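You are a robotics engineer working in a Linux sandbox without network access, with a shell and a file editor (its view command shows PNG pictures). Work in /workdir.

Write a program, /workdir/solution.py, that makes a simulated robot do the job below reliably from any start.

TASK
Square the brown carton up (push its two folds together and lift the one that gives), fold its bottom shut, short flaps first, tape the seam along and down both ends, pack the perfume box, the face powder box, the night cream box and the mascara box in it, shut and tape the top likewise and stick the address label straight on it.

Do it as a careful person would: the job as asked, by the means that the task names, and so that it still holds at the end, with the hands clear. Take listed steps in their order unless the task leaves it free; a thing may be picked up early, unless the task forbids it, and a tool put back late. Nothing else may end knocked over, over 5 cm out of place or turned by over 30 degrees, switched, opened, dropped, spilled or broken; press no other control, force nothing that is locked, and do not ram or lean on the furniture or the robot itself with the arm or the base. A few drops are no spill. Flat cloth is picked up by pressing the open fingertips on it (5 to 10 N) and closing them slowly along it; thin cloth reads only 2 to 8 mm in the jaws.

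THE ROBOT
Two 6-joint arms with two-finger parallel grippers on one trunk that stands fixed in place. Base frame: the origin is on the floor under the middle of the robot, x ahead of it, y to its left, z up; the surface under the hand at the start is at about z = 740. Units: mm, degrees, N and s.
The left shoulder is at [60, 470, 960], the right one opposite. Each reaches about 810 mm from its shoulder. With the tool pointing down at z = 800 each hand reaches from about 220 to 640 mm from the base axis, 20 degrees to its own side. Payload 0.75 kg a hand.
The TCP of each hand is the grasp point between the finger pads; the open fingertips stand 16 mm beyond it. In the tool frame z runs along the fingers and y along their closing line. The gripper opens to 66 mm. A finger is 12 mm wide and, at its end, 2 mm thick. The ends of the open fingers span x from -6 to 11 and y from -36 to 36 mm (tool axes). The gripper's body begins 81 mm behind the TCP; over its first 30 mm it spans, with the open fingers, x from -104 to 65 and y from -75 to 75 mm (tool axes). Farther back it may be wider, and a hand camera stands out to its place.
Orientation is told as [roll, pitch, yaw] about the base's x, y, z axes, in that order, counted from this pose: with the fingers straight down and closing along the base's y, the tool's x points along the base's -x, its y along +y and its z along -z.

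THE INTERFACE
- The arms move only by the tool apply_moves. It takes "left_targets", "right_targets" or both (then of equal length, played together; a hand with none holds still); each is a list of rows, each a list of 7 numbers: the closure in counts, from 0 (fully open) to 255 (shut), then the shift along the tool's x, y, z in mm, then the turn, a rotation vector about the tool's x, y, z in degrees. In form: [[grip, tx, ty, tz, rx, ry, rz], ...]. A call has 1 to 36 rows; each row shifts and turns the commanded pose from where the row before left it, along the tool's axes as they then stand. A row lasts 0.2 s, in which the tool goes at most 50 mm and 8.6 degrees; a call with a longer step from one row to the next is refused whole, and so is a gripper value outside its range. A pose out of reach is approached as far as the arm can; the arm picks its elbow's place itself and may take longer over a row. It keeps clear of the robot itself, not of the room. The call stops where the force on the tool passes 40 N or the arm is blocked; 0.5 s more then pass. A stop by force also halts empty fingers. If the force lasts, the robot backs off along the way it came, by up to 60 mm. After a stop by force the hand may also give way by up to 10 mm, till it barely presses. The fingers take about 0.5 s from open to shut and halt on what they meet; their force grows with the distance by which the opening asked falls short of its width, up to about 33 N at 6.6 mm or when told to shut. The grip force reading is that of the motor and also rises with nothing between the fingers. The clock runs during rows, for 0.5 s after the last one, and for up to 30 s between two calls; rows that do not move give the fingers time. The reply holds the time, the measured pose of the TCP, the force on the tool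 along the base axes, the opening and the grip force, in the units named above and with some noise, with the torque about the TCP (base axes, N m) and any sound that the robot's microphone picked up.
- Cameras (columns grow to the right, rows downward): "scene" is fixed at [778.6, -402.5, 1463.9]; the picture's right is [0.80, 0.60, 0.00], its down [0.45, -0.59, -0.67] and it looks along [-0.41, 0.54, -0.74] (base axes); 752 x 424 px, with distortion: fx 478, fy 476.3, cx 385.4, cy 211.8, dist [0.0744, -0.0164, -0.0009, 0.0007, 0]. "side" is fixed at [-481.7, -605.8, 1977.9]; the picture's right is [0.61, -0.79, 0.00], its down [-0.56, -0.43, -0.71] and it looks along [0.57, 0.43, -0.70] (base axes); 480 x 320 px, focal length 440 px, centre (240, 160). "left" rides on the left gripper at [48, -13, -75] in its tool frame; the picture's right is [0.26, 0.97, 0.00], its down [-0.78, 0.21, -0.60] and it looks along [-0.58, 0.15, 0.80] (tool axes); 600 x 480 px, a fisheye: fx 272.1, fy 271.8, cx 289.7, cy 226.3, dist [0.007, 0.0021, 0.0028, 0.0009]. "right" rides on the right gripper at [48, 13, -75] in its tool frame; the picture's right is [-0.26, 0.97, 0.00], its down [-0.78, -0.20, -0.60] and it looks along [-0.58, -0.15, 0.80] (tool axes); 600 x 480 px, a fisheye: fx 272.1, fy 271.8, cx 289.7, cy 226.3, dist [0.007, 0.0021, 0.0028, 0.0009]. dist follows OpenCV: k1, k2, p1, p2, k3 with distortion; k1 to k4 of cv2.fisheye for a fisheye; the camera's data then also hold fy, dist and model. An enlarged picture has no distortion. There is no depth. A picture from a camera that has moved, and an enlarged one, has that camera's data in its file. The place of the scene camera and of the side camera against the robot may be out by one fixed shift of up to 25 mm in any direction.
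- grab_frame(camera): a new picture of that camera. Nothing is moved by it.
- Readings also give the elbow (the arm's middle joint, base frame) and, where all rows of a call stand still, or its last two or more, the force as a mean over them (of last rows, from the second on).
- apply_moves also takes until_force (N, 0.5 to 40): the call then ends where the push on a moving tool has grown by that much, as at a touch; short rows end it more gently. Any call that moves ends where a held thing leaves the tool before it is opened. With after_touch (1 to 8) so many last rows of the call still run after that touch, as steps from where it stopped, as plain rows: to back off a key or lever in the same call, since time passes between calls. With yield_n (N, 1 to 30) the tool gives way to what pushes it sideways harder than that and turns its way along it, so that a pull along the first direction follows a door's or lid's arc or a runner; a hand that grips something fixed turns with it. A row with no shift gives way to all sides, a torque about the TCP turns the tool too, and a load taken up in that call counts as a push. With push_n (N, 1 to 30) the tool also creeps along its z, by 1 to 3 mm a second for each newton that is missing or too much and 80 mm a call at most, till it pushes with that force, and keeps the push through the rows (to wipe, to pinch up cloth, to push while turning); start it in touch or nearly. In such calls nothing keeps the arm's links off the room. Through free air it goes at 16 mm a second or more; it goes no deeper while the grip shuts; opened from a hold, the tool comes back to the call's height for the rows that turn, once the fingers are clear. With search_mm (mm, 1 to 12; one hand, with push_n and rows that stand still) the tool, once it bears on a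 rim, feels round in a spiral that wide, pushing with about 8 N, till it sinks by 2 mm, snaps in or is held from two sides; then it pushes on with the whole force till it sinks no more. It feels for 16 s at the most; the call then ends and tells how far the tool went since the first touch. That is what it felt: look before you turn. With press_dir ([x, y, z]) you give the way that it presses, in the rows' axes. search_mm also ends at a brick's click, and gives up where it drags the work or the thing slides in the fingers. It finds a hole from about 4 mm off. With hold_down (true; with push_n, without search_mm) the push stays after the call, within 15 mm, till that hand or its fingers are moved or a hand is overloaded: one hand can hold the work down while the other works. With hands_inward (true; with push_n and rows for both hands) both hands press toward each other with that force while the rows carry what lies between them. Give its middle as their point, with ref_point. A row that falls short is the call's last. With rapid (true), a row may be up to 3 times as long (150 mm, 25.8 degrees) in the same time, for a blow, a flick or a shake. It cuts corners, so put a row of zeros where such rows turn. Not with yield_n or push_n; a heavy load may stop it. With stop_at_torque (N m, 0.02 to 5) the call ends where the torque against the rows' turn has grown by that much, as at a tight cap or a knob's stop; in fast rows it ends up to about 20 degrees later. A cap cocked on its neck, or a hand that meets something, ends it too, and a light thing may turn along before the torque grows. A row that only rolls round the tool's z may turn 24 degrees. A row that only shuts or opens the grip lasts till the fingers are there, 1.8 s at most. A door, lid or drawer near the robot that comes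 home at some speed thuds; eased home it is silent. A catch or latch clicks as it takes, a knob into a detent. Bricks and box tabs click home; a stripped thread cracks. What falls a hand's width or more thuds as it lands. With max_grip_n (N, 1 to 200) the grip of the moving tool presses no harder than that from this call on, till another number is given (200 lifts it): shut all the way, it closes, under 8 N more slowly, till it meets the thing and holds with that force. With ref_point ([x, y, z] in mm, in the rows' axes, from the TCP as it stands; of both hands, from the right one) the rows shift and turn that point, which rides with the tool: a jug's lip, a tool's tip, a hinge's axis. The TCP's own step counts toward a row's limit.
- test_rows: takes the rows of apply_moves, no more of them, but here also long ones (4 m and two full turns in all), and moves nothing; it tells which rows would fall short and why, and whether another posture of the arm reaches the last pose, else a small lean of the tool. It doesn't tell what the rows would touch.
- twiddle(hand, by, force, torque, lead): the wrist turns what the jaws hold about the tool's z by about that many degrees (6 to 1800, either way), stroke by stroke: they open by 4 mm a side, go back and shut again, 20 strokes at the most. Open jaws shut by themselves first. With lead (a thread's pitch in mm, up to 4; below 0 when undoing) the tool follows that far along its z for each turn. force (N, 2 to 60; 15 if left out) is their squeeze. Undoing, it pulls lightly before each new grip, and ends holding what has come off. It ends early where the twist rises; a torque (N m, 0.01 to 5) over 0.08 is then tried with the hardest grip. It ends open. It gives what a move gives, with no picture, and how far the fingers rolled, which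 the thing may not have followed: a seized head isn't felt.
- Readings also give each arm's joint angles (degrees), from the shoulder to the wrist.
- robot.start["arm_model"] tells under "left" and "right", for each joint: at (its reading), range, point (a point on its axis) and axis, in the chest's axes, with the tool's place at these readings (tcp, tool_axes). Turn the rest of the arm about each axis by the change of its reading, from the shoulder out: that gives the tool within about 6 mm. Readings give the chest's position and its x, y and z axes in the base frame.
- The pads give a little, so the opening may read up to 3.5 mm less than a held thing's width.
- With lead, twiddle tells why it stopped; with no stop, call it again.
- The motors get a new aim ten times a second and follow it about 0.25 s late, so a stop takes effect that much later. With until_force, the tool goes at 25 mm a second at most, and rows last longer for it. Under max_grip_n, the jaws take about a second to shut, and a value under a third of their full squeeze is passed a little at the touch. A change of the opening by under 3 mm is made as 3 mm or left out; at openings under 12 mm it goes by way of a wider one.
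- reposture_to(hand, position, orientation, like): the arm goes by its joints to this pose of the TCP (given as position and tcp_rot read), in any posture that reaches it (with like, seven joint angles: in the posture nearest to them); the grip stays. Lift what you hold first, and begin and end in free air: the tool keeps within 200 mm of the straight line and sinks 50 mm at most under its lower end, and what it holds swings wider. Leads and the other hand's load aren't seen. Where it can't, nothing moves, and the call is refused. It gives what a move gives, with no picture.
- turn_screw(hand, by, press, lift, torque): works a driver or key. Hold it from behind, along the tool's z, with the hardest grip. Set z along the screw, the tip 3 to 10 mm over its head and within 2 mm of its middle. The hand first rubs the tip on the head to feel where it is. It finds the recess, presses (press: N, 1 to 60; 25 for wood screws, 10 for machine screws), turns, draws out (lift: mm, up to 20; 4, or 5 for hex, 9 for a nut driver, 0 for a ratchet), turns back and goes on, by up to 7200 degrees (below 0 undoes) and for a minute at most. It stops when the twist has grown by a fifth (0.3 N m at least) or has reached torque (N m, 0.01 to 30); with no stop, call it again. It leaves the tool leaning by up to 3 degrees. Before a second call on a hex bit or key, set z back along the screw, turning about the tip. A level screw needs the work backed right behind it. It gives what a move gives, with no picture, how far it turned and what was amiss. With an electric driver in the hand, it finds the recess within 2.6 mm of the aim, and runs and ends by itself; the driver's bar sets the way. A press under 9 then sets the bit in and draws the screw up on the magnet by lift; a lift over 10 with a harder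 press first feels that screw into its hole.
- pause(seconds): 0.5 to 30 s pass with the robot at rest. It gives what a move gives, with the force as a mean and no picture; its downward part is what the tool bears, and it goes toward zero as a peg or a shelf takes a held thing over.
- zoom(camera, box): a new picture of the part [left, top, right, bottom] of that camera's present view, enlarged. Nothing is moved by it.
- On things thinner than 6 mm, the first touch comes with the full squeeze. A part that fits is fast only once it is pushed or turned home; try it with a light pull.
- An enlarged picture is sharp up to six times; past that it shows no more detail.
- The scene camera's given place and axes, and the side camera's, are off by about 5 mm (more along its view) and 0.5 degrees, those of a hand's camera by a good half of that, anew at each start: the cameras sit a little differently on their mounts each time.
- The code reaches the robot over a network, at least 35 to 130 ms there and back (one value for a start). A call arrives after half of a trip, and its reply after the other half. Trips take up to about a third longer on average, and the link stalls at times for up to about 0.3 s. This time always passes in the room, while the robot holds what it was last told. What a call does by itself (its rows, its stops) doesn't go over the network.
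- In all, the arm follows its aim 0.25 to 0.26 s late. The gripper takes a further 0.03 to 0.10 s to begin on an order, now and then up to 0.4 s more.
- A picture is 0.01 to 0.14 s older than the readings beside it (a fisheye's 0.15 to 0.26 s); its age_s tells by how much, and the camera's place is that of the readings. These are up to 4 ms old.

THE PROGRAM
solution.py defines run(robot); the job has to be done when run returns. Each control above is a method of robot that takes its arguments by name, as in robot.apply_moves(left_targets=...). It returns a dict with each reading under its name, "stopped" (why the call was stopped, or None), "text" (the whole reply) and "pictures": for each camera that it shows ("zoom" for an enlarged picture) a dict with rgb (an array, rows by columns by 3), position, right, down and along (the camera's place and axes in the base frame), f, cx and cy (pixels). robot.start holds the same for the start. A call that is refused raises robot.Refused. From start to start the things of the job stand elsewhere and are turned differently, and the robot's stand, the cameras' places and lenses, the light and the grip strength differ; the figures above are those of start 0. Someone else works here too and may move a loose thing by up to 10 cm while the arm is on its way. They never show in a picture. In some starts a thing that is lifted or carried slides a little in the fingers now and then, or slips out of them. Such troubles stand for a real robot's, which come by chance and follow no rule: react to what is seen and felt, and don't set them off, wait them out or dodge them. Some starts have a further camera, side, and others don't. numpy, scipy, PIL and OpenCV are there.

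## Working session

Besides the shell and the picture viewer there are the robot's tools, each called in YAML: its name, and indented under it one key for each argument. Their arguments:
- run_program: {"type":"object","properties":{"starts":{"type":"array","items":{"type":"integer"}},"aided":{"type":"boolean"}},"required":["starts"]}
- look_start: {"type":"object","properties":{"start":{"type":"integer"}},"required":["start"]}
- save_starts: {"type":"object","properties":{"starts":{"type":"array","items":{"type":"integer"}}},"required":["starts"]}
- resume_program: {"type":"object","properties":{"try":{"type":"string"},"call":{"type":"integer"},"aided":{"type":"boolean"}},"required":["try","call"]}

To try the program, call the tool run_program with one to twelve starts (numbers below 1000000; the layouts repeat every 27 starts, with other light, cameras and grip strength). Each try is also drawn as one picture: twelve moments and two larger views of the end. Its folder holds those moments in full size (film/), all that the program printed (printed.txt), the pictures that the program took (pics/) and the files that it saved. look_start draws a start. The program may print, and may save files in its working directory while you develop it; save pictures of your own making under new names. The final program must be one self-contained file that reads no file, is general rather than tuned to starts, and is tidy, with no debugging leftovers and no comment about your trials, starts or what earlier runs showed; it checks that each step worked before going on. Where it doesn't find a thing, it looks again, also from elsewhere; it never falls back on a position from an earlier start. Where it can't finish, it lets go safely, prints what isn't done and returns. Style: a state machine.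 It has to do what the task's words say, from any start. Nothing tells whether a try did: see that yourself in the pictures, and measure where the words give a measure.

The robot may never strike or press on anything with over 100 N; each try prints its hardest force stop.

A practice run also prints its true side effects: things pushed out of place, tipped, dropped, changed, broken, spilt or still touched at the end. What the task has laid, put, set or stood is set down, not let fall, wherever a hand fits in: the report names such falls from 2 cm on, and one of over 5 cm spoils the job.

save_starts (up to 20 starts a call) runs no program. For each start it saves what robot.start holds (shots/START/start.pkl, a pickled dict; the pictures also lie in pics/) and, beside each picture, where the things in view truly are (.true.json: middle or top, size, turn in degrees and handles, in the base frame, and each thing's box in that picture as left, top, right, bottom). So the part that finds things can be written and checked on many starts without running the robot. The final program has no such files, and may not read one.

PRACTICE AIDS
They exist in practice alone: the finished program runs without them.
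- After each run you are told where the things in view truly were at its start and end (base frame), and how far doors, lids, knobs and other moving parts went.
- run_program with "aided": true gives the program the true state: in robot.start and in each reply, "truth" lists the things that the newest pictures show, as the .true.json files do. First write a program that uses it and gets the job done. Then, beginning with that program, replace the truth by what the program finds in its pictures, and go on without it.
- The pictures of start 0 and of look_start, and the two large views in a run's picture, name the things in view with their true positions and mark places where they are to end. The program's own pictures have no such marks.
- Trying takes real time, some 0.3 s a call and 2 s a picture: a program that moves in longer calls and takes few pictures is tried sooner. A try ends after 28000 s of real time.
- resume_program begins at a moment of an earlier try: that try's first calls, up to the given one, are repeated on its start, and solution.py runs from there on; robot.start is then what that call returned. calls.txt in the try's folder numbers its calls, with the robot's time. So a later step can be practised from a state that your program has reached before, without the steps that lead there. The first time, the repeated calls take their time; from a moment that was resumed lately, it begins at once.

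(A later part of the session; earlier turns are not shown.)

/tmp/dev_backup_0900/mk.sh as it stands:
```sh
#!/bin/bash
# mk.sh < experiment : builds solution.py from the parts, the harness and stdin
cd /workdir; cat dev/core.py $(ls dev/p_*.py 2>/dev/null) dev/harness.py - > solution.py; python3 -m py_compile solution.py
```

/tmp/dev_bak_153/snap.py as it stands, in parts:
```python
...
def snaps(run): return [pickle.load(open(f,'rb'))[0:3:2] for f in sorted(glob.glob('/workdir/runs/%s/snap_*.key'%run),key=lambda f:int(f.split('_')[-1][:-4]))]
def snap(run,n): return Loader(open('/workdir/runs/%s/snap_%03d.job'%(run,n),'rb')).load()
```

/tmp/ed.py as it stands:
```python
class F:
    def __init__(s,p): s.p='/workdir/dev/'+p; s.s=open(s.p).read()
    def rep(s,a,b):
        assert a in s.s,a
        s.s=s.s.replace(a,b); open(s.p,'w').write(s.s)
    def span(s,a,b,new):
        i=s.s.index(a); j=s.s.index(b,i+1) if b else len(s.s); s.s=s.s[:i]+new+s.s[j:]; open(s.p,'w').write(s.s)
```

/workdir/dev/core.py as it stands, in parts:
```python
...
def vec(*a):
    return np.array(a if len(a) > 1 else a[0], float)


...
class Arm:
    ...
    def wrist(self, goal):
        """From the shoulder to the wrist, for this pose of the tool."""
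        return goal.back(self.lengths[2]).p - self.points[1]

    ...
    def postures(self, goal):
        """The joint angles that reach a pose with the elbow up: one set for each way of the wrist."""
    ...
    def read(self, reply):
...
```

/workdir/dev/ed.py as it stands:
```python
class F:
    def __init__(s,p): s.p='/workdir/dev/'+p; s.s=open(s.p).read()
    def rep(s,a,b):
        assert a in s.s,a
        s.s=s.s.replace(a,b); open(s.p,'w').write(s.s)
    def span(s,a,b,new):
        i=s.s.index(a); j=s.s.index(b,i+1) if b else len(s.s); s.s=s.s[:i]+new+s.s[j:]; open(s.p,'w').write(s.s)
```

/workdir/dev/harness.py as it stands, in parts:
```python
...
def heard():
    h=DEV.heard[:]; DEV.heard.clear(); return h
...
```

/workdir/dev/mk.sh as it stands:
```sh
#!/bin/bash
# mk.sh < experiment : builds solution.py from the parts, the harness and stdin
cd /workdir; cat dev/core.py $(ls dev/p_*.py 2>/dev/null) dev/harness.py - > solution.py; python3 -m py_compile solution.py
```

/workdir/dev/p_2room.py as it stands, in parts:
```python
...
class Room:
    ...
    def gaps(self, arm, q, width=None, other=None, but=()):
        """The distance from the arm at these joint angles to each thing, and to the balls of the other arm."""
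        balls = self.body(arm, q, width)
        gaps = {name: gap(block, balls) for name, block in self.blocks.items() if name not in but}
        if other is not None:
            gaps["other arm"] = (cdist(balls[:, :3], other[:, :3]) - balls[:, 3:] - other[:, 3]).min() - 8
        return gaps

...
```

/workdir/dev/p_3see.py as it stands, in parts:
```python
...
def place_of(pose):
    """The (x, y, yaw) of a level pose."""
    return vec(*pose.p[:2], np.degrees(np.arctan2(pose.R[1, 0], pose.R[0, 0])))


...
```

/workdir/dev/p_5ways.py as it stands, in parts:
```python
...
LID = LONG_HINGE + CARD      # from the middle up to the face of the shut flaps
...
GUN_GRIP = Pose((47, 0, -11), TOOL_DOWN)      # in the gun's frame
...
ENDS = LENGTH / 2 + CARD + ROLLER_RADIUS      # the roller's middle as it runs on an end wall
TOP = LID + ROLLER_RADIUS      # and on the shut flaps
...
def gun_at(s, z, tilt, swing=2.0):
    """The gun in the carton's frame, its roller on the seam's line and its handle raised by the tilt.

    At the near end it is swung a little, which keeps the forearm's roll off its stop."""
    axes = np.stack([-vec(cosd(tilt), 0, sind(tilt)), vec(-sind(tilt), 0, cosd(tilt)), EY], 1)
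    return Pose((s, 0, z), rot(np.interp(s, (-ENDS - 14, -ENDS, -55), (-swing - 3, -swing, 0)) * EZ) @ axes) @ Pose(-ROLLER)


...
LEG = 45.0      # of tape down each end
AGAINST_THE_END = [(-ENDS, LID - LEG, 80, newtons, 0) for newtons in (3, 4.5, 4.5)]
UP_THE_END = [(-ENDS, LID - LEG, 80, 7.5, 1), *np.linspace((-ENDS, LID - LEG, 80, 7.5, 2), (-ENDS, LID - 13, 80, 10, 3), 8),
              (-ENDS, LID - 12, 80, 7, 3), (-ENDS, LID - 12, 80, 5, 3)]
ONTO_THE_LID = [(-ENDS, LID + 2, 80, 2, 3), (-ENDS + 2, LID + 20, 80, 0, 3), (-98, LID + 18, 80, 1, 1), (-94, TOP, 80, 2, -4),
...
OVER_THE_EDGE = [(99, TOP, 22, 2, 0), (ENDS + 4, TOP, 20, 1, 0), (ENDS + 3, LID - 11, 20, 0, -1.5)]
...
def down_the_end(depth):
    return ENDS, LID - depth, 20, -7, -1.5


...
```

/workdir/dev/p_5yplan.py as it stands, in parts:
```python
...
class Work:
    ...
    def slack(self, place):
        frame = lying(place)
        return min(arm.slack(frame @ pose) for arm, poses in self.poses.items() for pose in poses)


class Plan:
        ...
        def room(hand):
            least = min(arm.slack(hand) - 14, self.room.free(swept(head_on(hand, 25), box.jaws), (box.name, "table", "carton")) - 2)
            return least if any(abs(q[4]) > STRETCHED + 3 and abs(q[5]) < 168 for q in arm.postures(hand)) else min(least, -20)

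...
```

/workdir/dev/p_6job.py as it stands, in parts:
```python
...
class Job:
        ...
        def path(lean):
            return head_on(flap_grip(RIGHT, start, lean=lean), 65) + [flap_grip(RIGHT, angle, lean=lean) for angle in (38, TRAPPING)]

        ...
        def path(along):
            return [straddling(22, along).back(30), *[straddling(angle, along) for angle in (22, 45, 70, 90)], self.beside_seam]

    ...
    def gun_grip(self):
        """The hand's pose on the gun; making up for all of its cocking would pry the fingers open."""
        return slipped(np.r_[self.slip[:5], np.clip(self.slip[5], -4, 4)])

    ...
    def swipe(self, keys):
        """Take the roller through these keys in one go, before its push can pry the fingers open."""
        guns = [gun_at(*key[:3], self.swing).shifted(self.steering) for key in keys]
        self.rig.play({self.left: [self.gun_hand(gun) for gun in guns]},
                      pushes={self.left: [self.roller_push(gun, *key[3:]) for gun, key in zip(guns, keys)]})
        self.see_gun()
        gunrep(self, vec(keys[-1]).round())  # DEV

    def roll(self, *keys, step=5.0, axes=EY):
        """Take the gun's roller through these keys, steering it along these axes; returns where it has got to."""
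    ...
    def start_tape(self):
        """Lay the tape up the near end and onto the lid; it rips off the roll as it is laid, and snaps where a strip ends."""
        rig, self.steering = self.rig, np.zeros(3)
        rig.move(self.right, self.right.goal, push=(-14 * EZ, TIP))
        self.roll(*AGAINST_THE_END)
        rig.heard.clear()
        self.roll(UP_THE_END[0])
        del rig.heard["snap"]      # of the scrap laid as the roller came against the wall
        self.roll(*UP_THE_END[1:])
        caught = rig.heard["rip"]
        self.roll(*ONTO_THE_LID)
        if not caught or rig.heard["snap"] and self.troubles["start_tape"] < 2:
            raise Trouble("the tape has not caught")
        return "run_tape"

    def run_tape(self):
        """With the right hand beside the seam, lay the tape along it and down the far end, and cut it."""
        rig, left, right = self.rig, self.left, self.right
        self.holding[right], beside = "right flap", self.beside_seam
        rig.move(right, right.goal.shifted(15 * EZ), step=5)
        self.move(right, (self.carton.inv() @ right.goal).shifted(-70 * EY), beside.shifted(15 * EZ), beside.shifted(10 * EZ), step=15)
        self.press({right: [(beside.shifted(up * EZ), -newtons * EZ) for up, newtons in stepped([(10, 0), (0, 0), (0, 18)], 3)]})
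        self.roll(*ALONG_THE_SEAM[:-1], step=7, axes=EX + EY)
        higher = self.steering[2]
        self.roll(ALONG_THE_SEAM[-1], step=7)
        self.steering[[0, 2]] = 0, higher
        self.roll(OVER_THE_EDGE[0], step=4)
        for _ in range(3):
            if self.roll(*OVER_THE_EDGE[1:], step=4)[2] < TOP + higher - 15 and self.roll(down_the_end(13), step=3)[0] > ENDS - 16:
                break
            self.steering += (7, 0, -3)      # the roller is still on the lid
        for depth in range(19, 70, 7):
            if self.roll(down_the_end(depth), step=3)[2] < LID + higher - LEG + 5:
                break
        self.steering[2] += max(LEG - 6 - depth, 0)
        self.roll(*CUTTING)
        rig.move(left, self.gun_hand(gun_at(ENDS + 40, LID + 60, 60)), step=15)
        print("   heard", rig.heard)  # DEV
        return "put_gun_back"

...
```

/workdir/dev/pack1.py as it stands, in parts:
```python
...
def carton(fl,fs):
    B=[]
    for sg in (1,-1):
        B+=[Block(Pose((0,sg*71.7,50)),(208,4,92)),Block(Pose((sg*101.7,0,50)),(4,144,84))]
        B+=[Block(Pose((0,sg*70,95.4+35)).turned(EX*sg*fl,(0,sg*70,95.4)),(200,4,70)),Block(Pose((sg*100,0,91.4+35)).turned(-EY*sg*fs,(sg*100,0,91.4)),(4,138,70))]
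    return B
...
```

```bash
cd /workdir; cat runs/14[38]_start*/printed.txt | grep "G (-116 39" | sed 's/.*seen (\([^)]*\)).*true \(([^)]*)\)*.*/\1 \2/' | awk '{printf "%s,%s/%s; ",$1,$3,$7}'; python3 - <<'E'
import sys; sys.path.insert(0,'/workdir/dev')
from ed import F
f=F('p_5ways.py')
f.rep('''(-ENDS, LID - 13, 80, 10, 3), 8),
              (-ENDS, LID - 12, 80, 7, 3), (-ENDS, LID - 12, 80, 5, 3)]''','''(-ENDS, LID - 15, 80, 10, 3), 8),
              (-ENDS, LID - 13, 80, 9, 3), (-ENDS, LID - 12, 80, 7, 3)]''')
f=F('p_6job.py')
f.rep('''        self.roll(UP_THE_END[0])
        del rig.heard["snap"]      # of the scrap laid as the roller came against the wall
        self.roll(*UP_THE_END[1:])
        caught = rig.heard["rip"]
''','''        self.swipe(UP_THE_END)
        caught = rig.heard["rip"]
        del rig.heard["snap"]      # of a scrap laid as the roller came against the wall
''')
f.rep('np.clip(self.slip[5], -4, 4)','np.clip(self.slip[5], -12, 4)')
f.rep('''            if self.roll(*OVER_THE_EDGE[1:], step=4)[2] < TOP + higher - 15 and self.roll(down_the_end(13), step=3)[0] > ENDS - 16:
                break
''','''            self.roll(OVER_THE_EDGE[1], step=4)
            low = LID + higher - 16 - self.roll(OVER_THE_EDGE[2], step=4)[2]
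            if low > 6:
                self.steering[2] += min(low, 12)
                self.roll(OVER_THE_EDGE[2], step=4)
            if low > -13.5 and self.roll(down_the_end(13), step=3)[0] > ENDS - 16:
                break
''')
E
cat > /tmp/e1.txt <<'E'
END='tip_over'
def after(j):
    global END
    if j.state=='back_off': END=j.state
E
dev/mk.sh < /tmp/e1.txt
```

```text
-115,40/39; -116,42/40; -117,40/39; -117,43/43; -117,43/42; -117,42/40; -115,40/36; -116,38/34; -119,42/33; -101,38/28; -116,42/40; -114,42/40; -117,41/37; -108,55/56; -116,48/47; -114,43/43; -114,46/48; -118,41/38; -120,43/43; -115,44/43; -117,42/41; -116,38/39; -116,43/44; -102,53/55; -116,44/43; -117,44/42; -118,47/45; -116,45/44; -117,42/42; -117,42/36; -114,39/37; -116,41/30; -116,41/39; -118,43/41; 
```

resume_program:
  try: "148_start234"
  call: 453
  aided: true

```text
start 234: the program ran to its end; ended at 1028 s after 123 calls; force stops 0; side effects: none; picture: runs/154_start234/film.png
truly, at the start (base frame, mm): perfume box middle [455.0, 372.0, 757.0], turned 66.0 degrees; brown carton inside top [379.0, 134.0, 813.0], turned -79.0 degrees; face powder box middle [382.0, -171.0, 752.0], turned 24.0 degrees; night cream box middle [571.0, 349.0, 758.0], turned 135.0 degrees; mascara box middle [516.0, -190.0, 751.0], turned 128.0 degrees; address label middle [594.0, -150.0, 815.0], turned -98.0 degrees; brown carton back bottom flap middle [363.0, -11.0, 751.0], turned to 0.0 degrees (shut 90.0, open 0.0); brown carton back wall middle [443.0, 4.0, 751.0], turned to 178.0 degrees (shut 90.0, open 0.0); brown carton right wall middle [449.0, -26.0, 744.0], turned to 2.0 degrees (shut 90.0, open 0.0); brown carton left bottom flap middle [336.0, 157.0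, 748.0], turned to 0.0 degrees (shut 90.0, open 0.0); brown carton left wall middle [412.0, 171.0, 748.0], turned to 2.0 degrees (shut 90.0, open 0.0); brown carton right top flap middle [525.0, -11.0, 744.0], turned to -0.0 degrees (shut 90.0, open 0.0); brown carton back top flap middle [523.0, 19.0, 751.0], turned to 0.0 degrees (shut 90.0, open 0.0); brown carton front bottom flap middle [338.0, 127.0, 742.0], turned to 0.0 degrees (shut 90.0, open 0.0); purple sponge pack middle [405.0, -310.0, 785.0], turned -90.0 degrees; brown carton left top flap middle [488.0, 185.0, 748.0], turned to 0.0 degrees (shut 90.0, open 0.0)
truly, at the end (base frame, mm): brown carton middle [377.0, 169.0, 856.0], turned -164.0 degrees; perfume box middle [455.0, 372.0, 757.0], turned 66.0 degrees; brown carton inside top [397.0, 100.0, 896.0], turned -164.0 degrees; face powder box middle [430.0, 615.0, 752.0], turned 163.0 degrees; night cream box middle [366.0, 448.0, 758.0], turned 176.0 degrees; mascara box middle [363.0, 546.0, 751.0], turned -157.0 degrees; address label middle [594.0, -150.0, 815.0], turned -98.0 degrees; hook rack sign middle [445.0, -525.0, 766.0], turned -90.0 degrees; notched bar middle [380.0, -525.0, 749.0], turned -90.0 degrees; purple sponge pack middle [405.0, -310.0, 785.0], turned -90.0 degrees; brown carton front bottom flap middle [387.0, 135.0, 902.0], turned to 90.2 degrees (shut 90.0, open 0.0); pink sponge pack middle [505.0, -310.0, 785.0], turned -90.0 degrees; brown carton left bottom flap middle [459.0, 119.0, 898.0], turned to 89.9 degrees (shut 90.0, open 0.0); red tape gun middle [589.0, 529.0, 769.0], turned 1.0 degrees; hook rack base middle [565.0, -525.0, 751.0], turned -90.0 degrees; saddle hook middle [456.0, -725.0, 771.0],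 turned -90.0 degrees
truly, parts that move: brown carton back bottom flap turns from 90 (shut) to 0 (open) degrees: 0 at the start, 0 to 90.3 on the way, 90.3 at the end; brown carton back wall turns from 90 (shut) to 0 (open) degrees: 178 at the start, 90.7 to 178 on the way, 90.7 at the end; brown carton right wall turns from 90 (shut) to 0 (open) degrees: 2 at the start, 2 to 89.3 on the way, 89.3 at the end; brown carton left bottom flap turns from 90 (shut) to 0 (open) degrees: 0 at the start, 0 to 90 on the way, 89.9 at the end; brown carton left wall turns from 90 (shut) to 0 (open) degrees: 2 at the start, 2 to 89.3 on the way, 89.3 at the end; brown carton right top flap turns from 90 (shut) to 0 (open) degrees: -0 at the start, -0 to -0 on the way, -0 at the end; brown carton back top flap turns from 90 (shut) to 0 (open) degrees: 0 at the start, -0.4 to 0 on the way, -0.1 at the end; brown carton front bottom flap turns from 90 (shut) to 0 (open) degrees: 0 at the start, 0 to 90.3 on the way, 90.2 at the end
10. 115.] [ -7.  34. 105.   6.  26. -10.] 16
== check_tape (call 551, 976 s)
   carton [388.8 102.4  16.6  90.4  90.2  90.   90.1  90. ] 0.95 [0.4 0.2 0.2 0.4 2.4 3.  1.8 3. ]
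  true-seen [ 6.6 -4.3  1.6] [-1.3  0.9 -0.8] fb=90 lb=90 lw=89
   tape 44 48 53 52 74 74 73 72 71 71 70 72 73 72 72 75 2 36 41 41
check_tape: the tape does not run all the way
== end at back_off (call 576, 1028 s) 7 to do
------------------------------------------------------------------------------------------------------------------------------------------------------------------------------------------------------------------------------------------------------------------------------------------------------------------------------------------------------------------------------------------------------------------------------------------------------------------------------------------------------------------------------------------------------------------------------------------------------------------------------------------------------------------------------------------------------------------------------------------------------------------------------------------------------------------------------------------------------------------------------------------------------------------------------------------------------------------------------------------------------------------------------------------------------------------------------------------------------------------------------------------------------------------------------------------------------------------------------------------------------------------------------------------------------------------------------------------------------------------------------------------------------------------------------------------------------------------------------------------------------------------------------------------------------------------------------------------------------------------------------------------------------------------------------------------------------------------------------------------------------------------------------------------------------------------------------------------------------------------------------------------------------------------------------------------------------------------------------------------------------------------------------------------------------------------------------------------------------------------------------------------------------------------------------------
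```

```bash
cd /workdir; R=$(ls -d runs/* | tail -1); echo $R; grep -v "^---" $R/printed.txt | grep -v "G (-60\|G (-35\|G (-10 \|G (15 \|G (40\|G (60\|carton\|true-seen\|enter"; ls $R/pics | tail -1; rm -f $R/snap_*
```

```text
runs/154_start234
restored (np.float64(0.6869503311768563), '/workdir/runs/148_start234/snap_453.key', 453, 856.4)
== start_tape (call 453, 856 s)
  G (-116 5 80 3 0) seen (-115 2 3 80) true (-109 4 5 80) F 2.3 0.7 w 20.3 slip (0 4 -7 1) 91
  G (-116 5 80 4 0) seen (-113 -1 6 80) true (-109 -2 7 79) F 2.6 -0.1 w 20.3 slip (0 4 -7 2) 92
  G (-116 5 80 4 0) seen (-114 -2 5 80) true (-109 -2 6 79) F 2.8 -0.1 w 20.5 slip (-1 5 -8 3) 90
  G (-116 38 80 7 3) seen (-113 -2 43 78) true (-108 -3 42 77) F 2.4 1.0 w 22.6 slip (-1 6 -9 10) 76 rip
  G (-116 52 80 2 3) seen (-107 -14 60 82) true (-101 -13 55 82) F 1.1 -0.1 w 19.8 slip (-1 7 -12 3) 91
  G (-114 70 80 0 3) seen (-100 -22 76 84) true (-97 -23 69 83) F -0.4 0.8 w 19.5 slip (-1 7 -18 -1) 82
  G (-98 68 80 1 1) seen (-87 -8 70 82) true (-84 -12 64 82) F -0.3 0.1 w 19.5 slip (-1 8 -21 -2) 87
  G (-94 62 80 2 -4) seen (-83 -2 66 82) true (-83 -6 61 80) F 0.2 -5.5 w 19.5 slip (-1 7 -21 -3) 91 rip
  G (-82 62 80 2 -6) seen (-75 2 66 81) true (-73 -2 61 80) F 0.6 -6.3 w 19.5 slip (-1 8 -21 -2) 84 rip
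== run_tape (call 482, 884 s)
  G (78 62 32 2 -6) seen (71 -1 62 31) true (69 -7 61 29) F 0.0 -5.1 w 20.0 slip (-1 7 -21 3) 91 rip
  G (95 62 24 2 -6) seen (88 3 58 23) true (85 -8 59 22) F 0.9 -4.2 w 20.8 slip (-1 7 -21 5) 81 rip
  G (99 62 22 2 0) seen (102 0 63 21) true (99 -8 60 21) F 1.5 -1.4 w 19.5 slip (-1 8 -20 3) 89
  G (120 62 20 1 0) seen (127 32 48 25) true (129 23 40 26) F -0.5 0.2 w 19.2 slip (-1 8 -10 -1) 77 rip
  G (120 39 20 0 -2) seen (124 0 28 23) true (121 -10 26 22) F -0.9 -0.6 w 19.2 slip (-1 7 -10 -2) 86
  G (116 37 20 -7 -2) seen (123 -12 15 27) true (122 -21 9 27) F -5.4 -1.2 w 21.6 slip (-1 8 -13 -8) 87
  G (116 31 20 -7 -2) seen (124 -9 3 28) true (122 -19 -3 29) F -5.5 0.0 w 24.2 slip (0 9 -16 -14) 88
  G (116 5 20 -2 0) seen (128 5 6 26) true (122 -5 5 25) F -3.3 1.3 w 24.4 slip (0 9 -15 -16) 91
  G (118 8 45 -2 0) seen (126 -6 15 48) true (122 -12 12 46) F -0.7 0.6 w 24.4 slip (0 8 -16 -16) 94
  G (124 11 62 -2 0) seen (131 -1 19 64) true (130 -8 13 63) F -0.8 2.2 w 24.2 slip (0 8 -16 -16) 88 snap
  G (156 19 62 0 0) seen (153 1 41 61) true (145 -7 36 58) F -0.2 -0.7 w 21.1 slip (0 7 -15 -10) 87 rip
   heard Counter({'heard': 14, 'rip': 14, 'snap': 1})
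== put_gun_back (call 538, 953 s)
== check_tape (call 551, 976 s)
   tape 44 48 53 52 74 74 73 72 71 71 70 72 73 72 72 75 2 36 41 41
check_tape: the tape does not run all the way
== end at back_off (call 576, 1028 s) 7 to do
629_left.png
```

```bash
cd /workdir; python3 - <<'E'
import cv2,numpy as np,glob
a=cv2.imread('runs/154_start234/pics/629_left.png')[40:280,150:430]
F=sorted(glob.glob('runs/154_start234/pics/*_left.png')); print([f[-12:-9] for f in F[-16:]])
ims=[cv2.resize(a,(420,336),interpolation=cv2.INTER_CUBIC)]+[cv2.resize(cv2.imread(f),(420,336)) for f in (F[-12],F[-11],F[-10],F[-9],F[-8])]
cv2.imwrite('v/a.png',np.vstack([np.hstack(ims[:3]),np.hstack(ims[3:])]))
E
```

```text
['559', '562', '565', '568', '571', '574', '577', '580', '583', '586', '590', '594', '604', '612', '615', '629']
```

View /workdir/v/a.png

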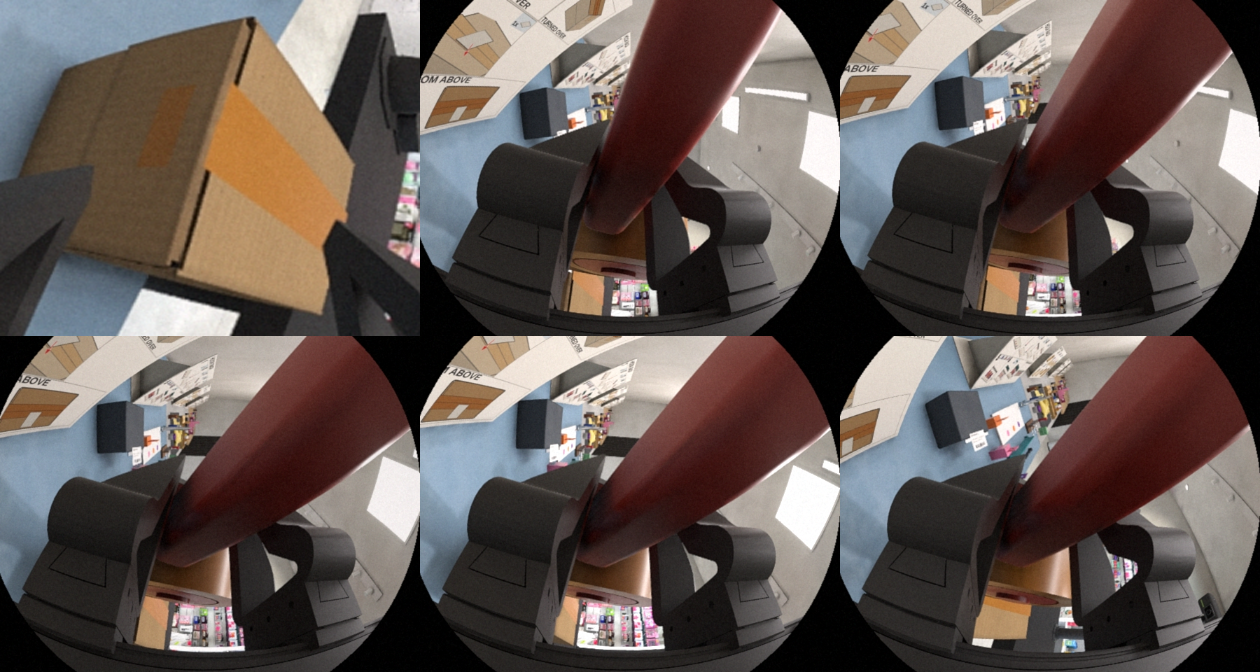

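```bash
cd /workdir; cat dev/snap.py | head -20; sed -n 60,196p dev/p_2room.py; grep -n "GUN_REACH\|TAPING" dev/p_5yplan.py
```

```text
"""offline: job=snap('118_start39',447); for n,state in snaps(run)"""
exec(open('/workdir/dev/ol.py').read())
class _D:
    class Refused(Exception): pass
DEV=_D()
class SceneView: pass
Sight.__setstate__=lambda s,v:None
class Loader(pickle.Unpickler):
    def persistent_load(s,k): return globals()[k]
def snaps(run): return [pickle.load(open(f,'rb'))[0:3:2] for f in sorted(glob.glob('/workdir/runs/%s/snap_*.key'%run),key=lambda f:int(f.split('_')[-1][:-4]))]
def snap(run,n): return Loader(open('/workdir/runs/%s/snap_%03d.job'%(run,n),'rb')).load()
    return np.vstack([placed(pose, hand) for pose in poses])


def thinned(balls, pitch=12.0):
    return balls[np.unique(np.round(balls / pitch), axis=0, return_index=True)[1]]


def gap(thing, balls):
    return (thing.distance(balls[:, :3]) - balls[:, 3]).min()


PARK = vec(0, -20, 100, 0, 80, 0)      # joint angles at which an arm is out of the way


class Room:
    """What the arms have to keep clear of, and ways round it."""

    def __init__(self, rig):
        self.rig = rig
        self.blocks = {"table": Block(Pose((700, 0, TABLE - 50)), (1000, 3000, 100)),
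                       "deck": Block(Pose((-122, 0, 738)), (600, 3000, 200))}
        self.carried = {arm: np.zeros((0, 4)) for arm in rig.arms}
        self.leeway = 4      # by so much a hand may cut into the padding round things and into its spare reach
        self.random = np.random.default_rng(0)

    def body(self, arm, q, width=None):
        """The arm, its hand and what it carries, as balls (x, y, z, radius)."""
        pose, joints, _ = arm.chain(q)
        width = (66 if arm.grip < 200 else arm.width) if width is None else width
        hand = np.vstack([PALM, fingers(width), self.carried[arm]])
        t = np.linspace(0, 1, 8)[:, None]
        links = np.vstack([joints[1] + (joints[2] - joints[1]) * t[4:], joints[2] + (joints[4] - joints[2]) * t])
        return np.vstack([placed(pose, hand), np.c_[links, np.full(len(links), 36.0)]])

    def gaps(self, arm, q, width=None, other=None, but=()):
        """The distance from the arm at these joint angles to each thing, and to the balls of the other arm."""
        balls = self.body(arm, q, width)
        gaps = {name: gap(block, balls) for name, block in self.blocks.items() if name not in but}
        if other is not None:
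            gaps["other arm"] = (cdist(balls[:, :3], other[:, :3]) - balls[:, 3:] - other[:, 3]).min() - 8
        return gaps

    def free(self, balls, but=("table",)):
        """The least distance from these balls to a thing."""
        Room.worst = min((gap(block, balls), name) for name, block in self.blocks.items() if name not in but)[1]  # DEV
        return min(gap(block, balls) for name, block in self.blocks.items() if name not in but)

    def partner(self, arm):
        other = self.rig.right if arm is self.rig.left else self.rig.left
        return self.body(other, other.q_goal)

    def clearance(self, arm, qs, width=None, other=None, but=()):
        return min(min(self.gaps(arm, q, width, other, but).values()) for q in qs)

    def route(self, arm, goal, width=None, margin=30.0):
        """Joint angles to pass on a free way to the goal."""
        other, start = self.partner(arm), arm.q_goal
        ends = [self.gaps(arm, q, width, other) for q in (start, goal)]
        steepest = max(abs(arm.fk(q).R[2, 2]) for q in (start, goal)) + 0.3

        def free(q):
            if arm.laden and (abs(q[4]) < STRETCHED + 1 or abs(arm.fk(q).R[2, 2]) > steepest):
                return False
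            away = [np.abs(q - end).max() for end in (start, goal)]
            gaps = self.gaps(arm, q, width, other)
            wide_berth = min(gaps.values()) - 40 if len(self.carried[arm]) else gaps["other arm"]
            if abs(q[4]) < STRETCHED + 2 and wide_berth < 110 and away[0] > 15:      # a change of posture would be refused
                return False
            return all(d >= min(margin, *(e[name] - 4 + 0.4 * a for e, a in zip(ends, away))) for name, d in gaps.items())

        def joined(a, b):
            n = int(np.abs((b - a) * (1, 1, 1, 0.5, 0.5, 0.3)).sum() / 2.5) + 2
            return all(free(a + t * (b - a)) for t in self.random.permutation(np.linspace(0, 1, n)))

        if len(self.carried[arm]):      # a straight line tilts the load least
            line = arm.follow(dense([arm.fk(start), arm.fk(goal)], 20), start)
            if line is not None and np.abs(line[-1] - goal).max() < 5 and np.abs(line[:, 4]).min() > STRETCHED and all(map(free, line)):
                return [*line[4:-2:4], goal]
        if joined(start, goal):
            return [goal]
        trees = [[start]], [[goal]]
        for attempt in range(3000):
            spread = vec(20, 25, 25, 30, 30, 30) * min(self.random.uniform(0.3, 1.6), 0.3 + attempt / 60)
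            a, b = self.random.permutation([start, goal, PARK] if attempt > 100 else [start, goal])[:2]
            q = a + self.random.random() * (b - a) + spread * self.random.normal(size=6)
            q = np.clip(q, arm.limits[:, 0] + 8, arm.limits[:, 1] - 8)
            tcp = arm.fk(q).p
            if not (150 < tcp[0] < 680 and tcp[2] < 1300 and abs(q[0]) < 85 and free(q)):
                continue
            links = []
            for tree in trees:
                near = sorted(tree, key=lambda way: np.abs(way[-1] - q).sum())[:3]
                links.append(next((way for way in near if joined(way[-1], q)), None))
            if links[0] and links[1]:
                print("   route", arm.name, attempt) if attempt > 150 else 0  # DEV
                return links[0][1:] + [q] + links[1][::-1]
            for tree, way in zip(trees, links):
                if way:
                    tree.append(way + [q])
        raise Trouble("no free way for the %s arm" % arm.name)

    def travel(self, arm, q, grip=None):
        """Take the arm to these joint angles without touching anything."""
        for tries_left in (2, 1, 0):
            try:
                for stop in self.route(arm, q, None if grip is None else 66):
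                    self.rig.swing(arm, stop, grip)
                return
            except Stopped as why:
                print("travel", arm.name, why, arm.q, stop)  # DEV
                if not tries_left:
                    raise

    def choose(self, arm, paths, width=None, but=(), enough=15.0):
        """Of several paths, the first that is clear enough, or the clearest: (its number, joint angles, clearance)."""
        best = None
        for rank, ways in enumerate(paths):
            for qs in arm.courses(ways, 12 - self.leeway):
                room = self.clearance(arm, qs, width, None, but)
                flip = (qs[0, 4] < 0) * (14 if len(self.carried[arm]) and arm.q_goal[4] > 0 else 2)
                score = min(room, enough) - 0.3 * rank - 0.004 * np.abs(qs[0] - arm.q_goal).sum() - flip
                if best is None or score > best[0]:
                    best = score, rank, qs, room
            if best and best[3] > enough - 0.3 * rank:
                break
        if best is None:
            raise Trouble("the %s arm has no posture for its way" % arm.name)
        return best[1:]

    def enter(self, arm, paths, grip, but=("carton", "table")):
        """Go to the beginning of the best of these paths; returns its number."""
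        rank, qs, room = self.choose(arm, paths, None if grip is None else 66 * (1 - grip / 255), but)
        print("   enter", arm.name, rank, qs[0].round(), qs[-1].round(), round(room))  # DEV
        if room < -self.leeway:
            raise Trouble("no room for the %s hand" % arm.name)
        self.travel(arm, qs[0], grip)
        return rank
9:        guns = [middle @ gun_at(*key) for key in TAPING[::2] + TAPING[-4:]]
95:        yield GUN_REACH - 10 - np.hypot(*left.wrist(far)[:2]) - 0.2 * (105 - place[1])
```

```bash
cd /workdir; sed -n 1,22p dev/p_5yplan.py; sed -n 78,125p dev/p_5yplan.py; cat > /tmp/ft.py <<'E'
exec(open('/workdir/dev/snap.py').read())
for d in sorted(glob.glob('/workdir/runs/14[38]_start*')):
    run=d.split('/')[-1]; seen=set()
    for n,state in snaps(run):
        if state!='run_tape': continue
        j=snap(run,n)
        if j.turned in seen: continue
        seen.add(j.turned); L=j.left; out=[]
        for tilt in (20,14,8,2):
            o=[]
            for s,z in ((ENDS+4,TOP),(ENDS,LID-LEG)):
                g=j.carton@gun_at(s,z,tilt); h=g@GUN_GRIP; qs=[q for q in L.postures(h) if q[4]>0]
                G=j.room.gaps(L,qs[0],20) if qs else {}
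                o.append((np.hypot(*L.wrist(h)[:2]),L.slack(h),G.get('clutter',99),G.get('table',99)))
            o=vec(o); out.append('%d: r%d s%d c%d t%d'%(tilt,o[:,0].max(),*o[:,1:].min(0)))
        g=j.carton@gun_at(ENDS+40,LID-LEG+14,62); h=g@GUN_GRIP
        print(run[-3:],place_of(j.carton).round(),' | '.join(out),'cut r%d'%np.hypot(*L.wrist(h)[:2]))
E
python3 /tmp/ft.py
```

```text
# ---------------------------------------------------------------- sharing out the table

def station_work(left, right):
    """Each hand's poses at the station, in its frame, and the balls of the carton and the gun as they move there."""
    poses, things = {left: [], right: []}, []
    for middle, wide in ((Pose(ON_FLAPS * EZ), 0), (Pose(ON_BOTTOM * EZ), WIDE)):
        guns = [middle @ gun_at(*key) for key in TAPING[::2] + TAPING[-4:]]
        poses[left] += [gun @ GUN_GRIP for gun in guns]
        poses[left] += [middle @ p for p in (creasing(FAR, 0), on_far_flap(SPRUNG, 25), on_far_flap(108), on_left_flap(wide, 25), on_left_flap(90))]
        poses[right] += [middle @ p for p in (on_near_flap(0, 25), on_near_flap(108), straddling(), beside_seam(-10),
                                              flap_grip(RIGHT, wide, lean=60), flap_grip(RIGHT, TRAPPING, lean=60))]
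        things += carton_blocks(middle, up=(2 * wide, 0, 2 * wide, 0), down=(90 * bool(wide),) * 4)
        things += [block for gun in guns for block in gun_blocks(gun)]
    poses[left] += [tipping(0) @ tongs(left, 15), righting(1) @ righting_grip(SPREAD)]
    poses[right] += [tipping(0) @ tongs(right, 15), tipping(0) @ lifting_grip()]
    poses[right] += [righting(1) @ spreading(SPREADING[0], angle) for angle in (0, SPREAD)]
    return poses, balls_of(things)


def turning_work(left, right):

        best, worth = None, -np.inf
        for place in sorted(places, key=cost):
            least = 15.0
            for margin in margins(vec(place)):
                least = min(least, margin)
                if least - cost(place) <= worth:
                    break
            else:
                best, worth = vec(place), least - cost(place)
        print("   best", best, vec(list(margins(best))).round(), Room.worst)  # DEV
        return best

    def station_margins(self, place, packing):
        left = self.rig.left
        near, far = (lying(place, TABLE + z) @ gun_at(*key[:3]) @ GUN_GRIP for z, key in ((ON_BOTTOM, AGAINST_THE_END[0]), (ON_FLAPS, CUTTING[0])))
        yield place[0] - self.edge - 55
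        yield GUN_REACH - 10 - np.hypot(*left.wrist(far)[:2]) - 0.2 * (105 - place[1])
        yield max([3 * (172 - q[3] % 360 + min(left.offset[3], 0)) for q in left.postures(near) if q[4] > 0] + [-99])
        yield packing.slack(place) - 5
        yield self.room.free(packing.at(place))

    def square_margins(self, place, work):
        yield place[0] - self.edge - 95
        yield work.slack(place) - 20
        yield 3 * drag_slack(self.rig.right, place, place)
        yield self.room.free(work.at(place))
        yield 15 if self.rig.right.entries(dense(lifting(self.rig.right, place, 85)[1])) else -30

    def turning_margins(self, place, work):
        yield place[0] - self.edge - 110
        yield work.slack(place) - 10
        yield self.room.free(work.at(place))

    def slide(self, gun):
        """How far the gun has to be drawn away from the wall as it is raised."""
        return next((s for s in range(60, 220, 20) if gap(self.room.blocks["wall"], self.gun_sweep(gun, s)) > 20), 220)

    @staticmethod
    def gun_sweep(gun, slide):
        poses = gun_rising(gun, slide)
        poses = poses[::3] + sample(poses[-1], [gun_aloft(gun)], 40, 15)
        return np.vstack([swept([p @ GUN_GRIP for p in poses], 66)] + [balls_of(gun_blocks(p)) for p in poses])

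    @staticmethod
    def drag_sweep(stops):
        rim = shell(-116, 116, -172, 172, 10, 10, 15)
        rim = rim[(np.abs(rim[:, :2]) > (115, 171)).any(1)]
196 [385.  85.  25.] 20: r515 s77 c136 t98 | 14: r522 s64 c108 t96 | 8: r528 s52 c81 t94 | 2: r532 s40 c60 t85 cut r459
196 [394.  95.  24.] 20: r522 s42 c82 t29 | 14: r530 s26 c54 t27 | 8: r536 s10 c23 t26 | 2: r540 s-4 c-3 t16 cut r466
197 [399. 104.  23.] 20: r535 s57 c51 t98 | 14: r543 s45 c33 t96 | 8: r549 s32 c22 t94 | 2: r553 s20 c9 t84 cut r477
197 [396.  96.  22.] 20: r536 s30 c13 t29 | 14: r544 s14 c0 t27 | 8: r550 s0 c-12 t26 | 2: r554 s-15 c-6 t73 cut r478
199 [380.  90.  18.] 20: r546 s48 c32 t98 | 14: r553 s35 c10 t96 | 8: r560 s23 c-15 t94 | 2: r564 s11 c-35 t84 cut r486
199 [375.  92.  19.] 20: r534 s32 c7 t29 | 14: r542 s16 c-22 t27 | 8: r548 s0 c-42 t26 | 2: r552 s-14 c-38 t73 cut r475
203 [370.  63.  25.] 20: r504 s87 c24 t98 | 14: r511 s74 c4 t96 | 8: r517 s62 c-21 t94 | 2: r521 s49 c-40 t84 cut r451
203 [368.  58.  22.] 20: r519 s44 c-5 t35 | 14: r526 s29 c-33 t35 | 8: r532 s13 c-52 t33 | 2: r536 s-1 c-70 t16 cut r465
204 [409. 103.  21.] 20: r555 s39 c73 t104 | 14: r563 s26 c46 t104 | 8: r569 s14 c24 t102 | 2: r573 s3 c6 t84 cut r496
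204 [394.  95.  21.] 20: r543 s23 c46 t29 | 14: r551 s8 c24 t27 | 8: r557 s-6 c4 t26 | 2: r562 s-21 c9 t73 cut r485
212 [393. 106.  19.] 20: r547 s46 c65 t98 | 14: r555 s33 c42 t96 | 8: r561 s21 c22 t94 | 2: r566 s9 c4 t84 cut r487
212 [386.  99.  21.] 20: r531 s34 c40 t29 | 14: r539 s18 c19 t27 | 8: r545 s2 c-5 t26 | 2: r550 s-12 c4 t73 cut r473
219 [408.  98.  22.] 20: r546 s47 c34 t97 | 14: r554 s35 c14 t96 | 8: r560 s23 c-12 t94 | 2: r564 s11 c-20 t84 cut r488
219 [395. 104.  24.] 20: r522 s41 c17 t29 | 14: r530 s26 c-12 t27 | 8: r536 s10 c-15 t25 | 2: r540 s-4 c-22 t16 cut r465
221 [386. 131.  27.] 20: r497 s94 c10 t98 | 14: r505 s80 c-4 t96 | 8: r511 s67 c-13 t94 | 2: r516 s54 c-21 t84 cut r439
221 [388. 128.  28.] 20: r495 s64 c-15 t35 | 14: r503 s48 c-22 t35 | 8: r509 s31 c-25 t33 | 2: r513 s16 c-29 t16 cut r438
230 [364.  73.  22.] 20: r512 s80 c29 t98 | 14: r519 s67 c8 t96 | 8: r525 s54 c-16 t94 | 2: r529 s42 c-35 t85 cut r456
230 [365.  74.  22.] 20: r510 s52 c0 t35 | 14: r518 s36 c-29 t35 | 8: r524 s20 c-49 t33 | 2: r528 s4 c-67 t16 cut r455
231 [393.  98.  22.] 20: r535 s58 c86 t104 | 14: r542 s45 c61 t103 | 8: r549 s33 c38 t102 | 2: r553 s21 c21 t84 cut r477
231 [397. 103.  23.] 20: r531 s34 c50 t29 | 14: r539 s18 c30 t27 | 8: r545 s3 c17 t26 | 2: r549 s-11 c23 t73 cut r473
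232 [382. 104.  21.] 20: r530 s62 c68 t98 | 14: r538 s49 c47 t96 | 8: r544 s37 c26 t94 | 2: r549 s25 c8 t84 cut r471
232 [383. 107.  20.] 20: r534 s32 c34 t29 | 14: r542 s16 c13 t27 | 8: r548 s0 c-10 t26 | 2: r552 s-14 c0 t73 cut r474
233 [401. 109.  22.] 20: r539 s54 c85 t98 | 14: r547 s41 c63 t96 | 8: r553 s29 c43 t94 | 2: r557 s17 c31 t84 cut r480
233 [397.  97.  22.] 20: r536 s29 c49 t29 | 14: r544 s14 c31 t27 | 8: r550 s-1 c14 t26 | 2: r555 s-15 c20 t73 cut r479
234 [389. 102.  17.] 20: r556 s38 c30 t98 | 14: r564 s25 c8 t96 | 8: r570 s13 c-16 t94 | 2: r575 s1 c-36 t84 cut r495
235 [402. 106.  20.] 20: r549 s44 c119 t98 | 14: r557 s32 c93 t96 | 8: r563 s19 c64 t94 | 2: r568 s8 c39 t84 cut r490
235 [398. 103.  23.] 20: r534 s31 c76 t29 | 14: r542 s16 c52 t27 | 8: r548 s0 c22 t26 | 2: r552 s-14 c38 t73 cut r476
253 [375.  96.  19.] 20: r535 s58 c37 t98 | 14: r543 s45 c15 t96 | 8: r549 s32 c-12 t94 | 2: r554 s20 c-30 t85 cut r476
253 [375.  91.  17.] 20: r542 s25 c5 t29 | 14: r550 s9 c-24 t27 | 8: r556 s-5 c-45 t26 | 2: r561 s-20 c-40 t74 cut r482
```

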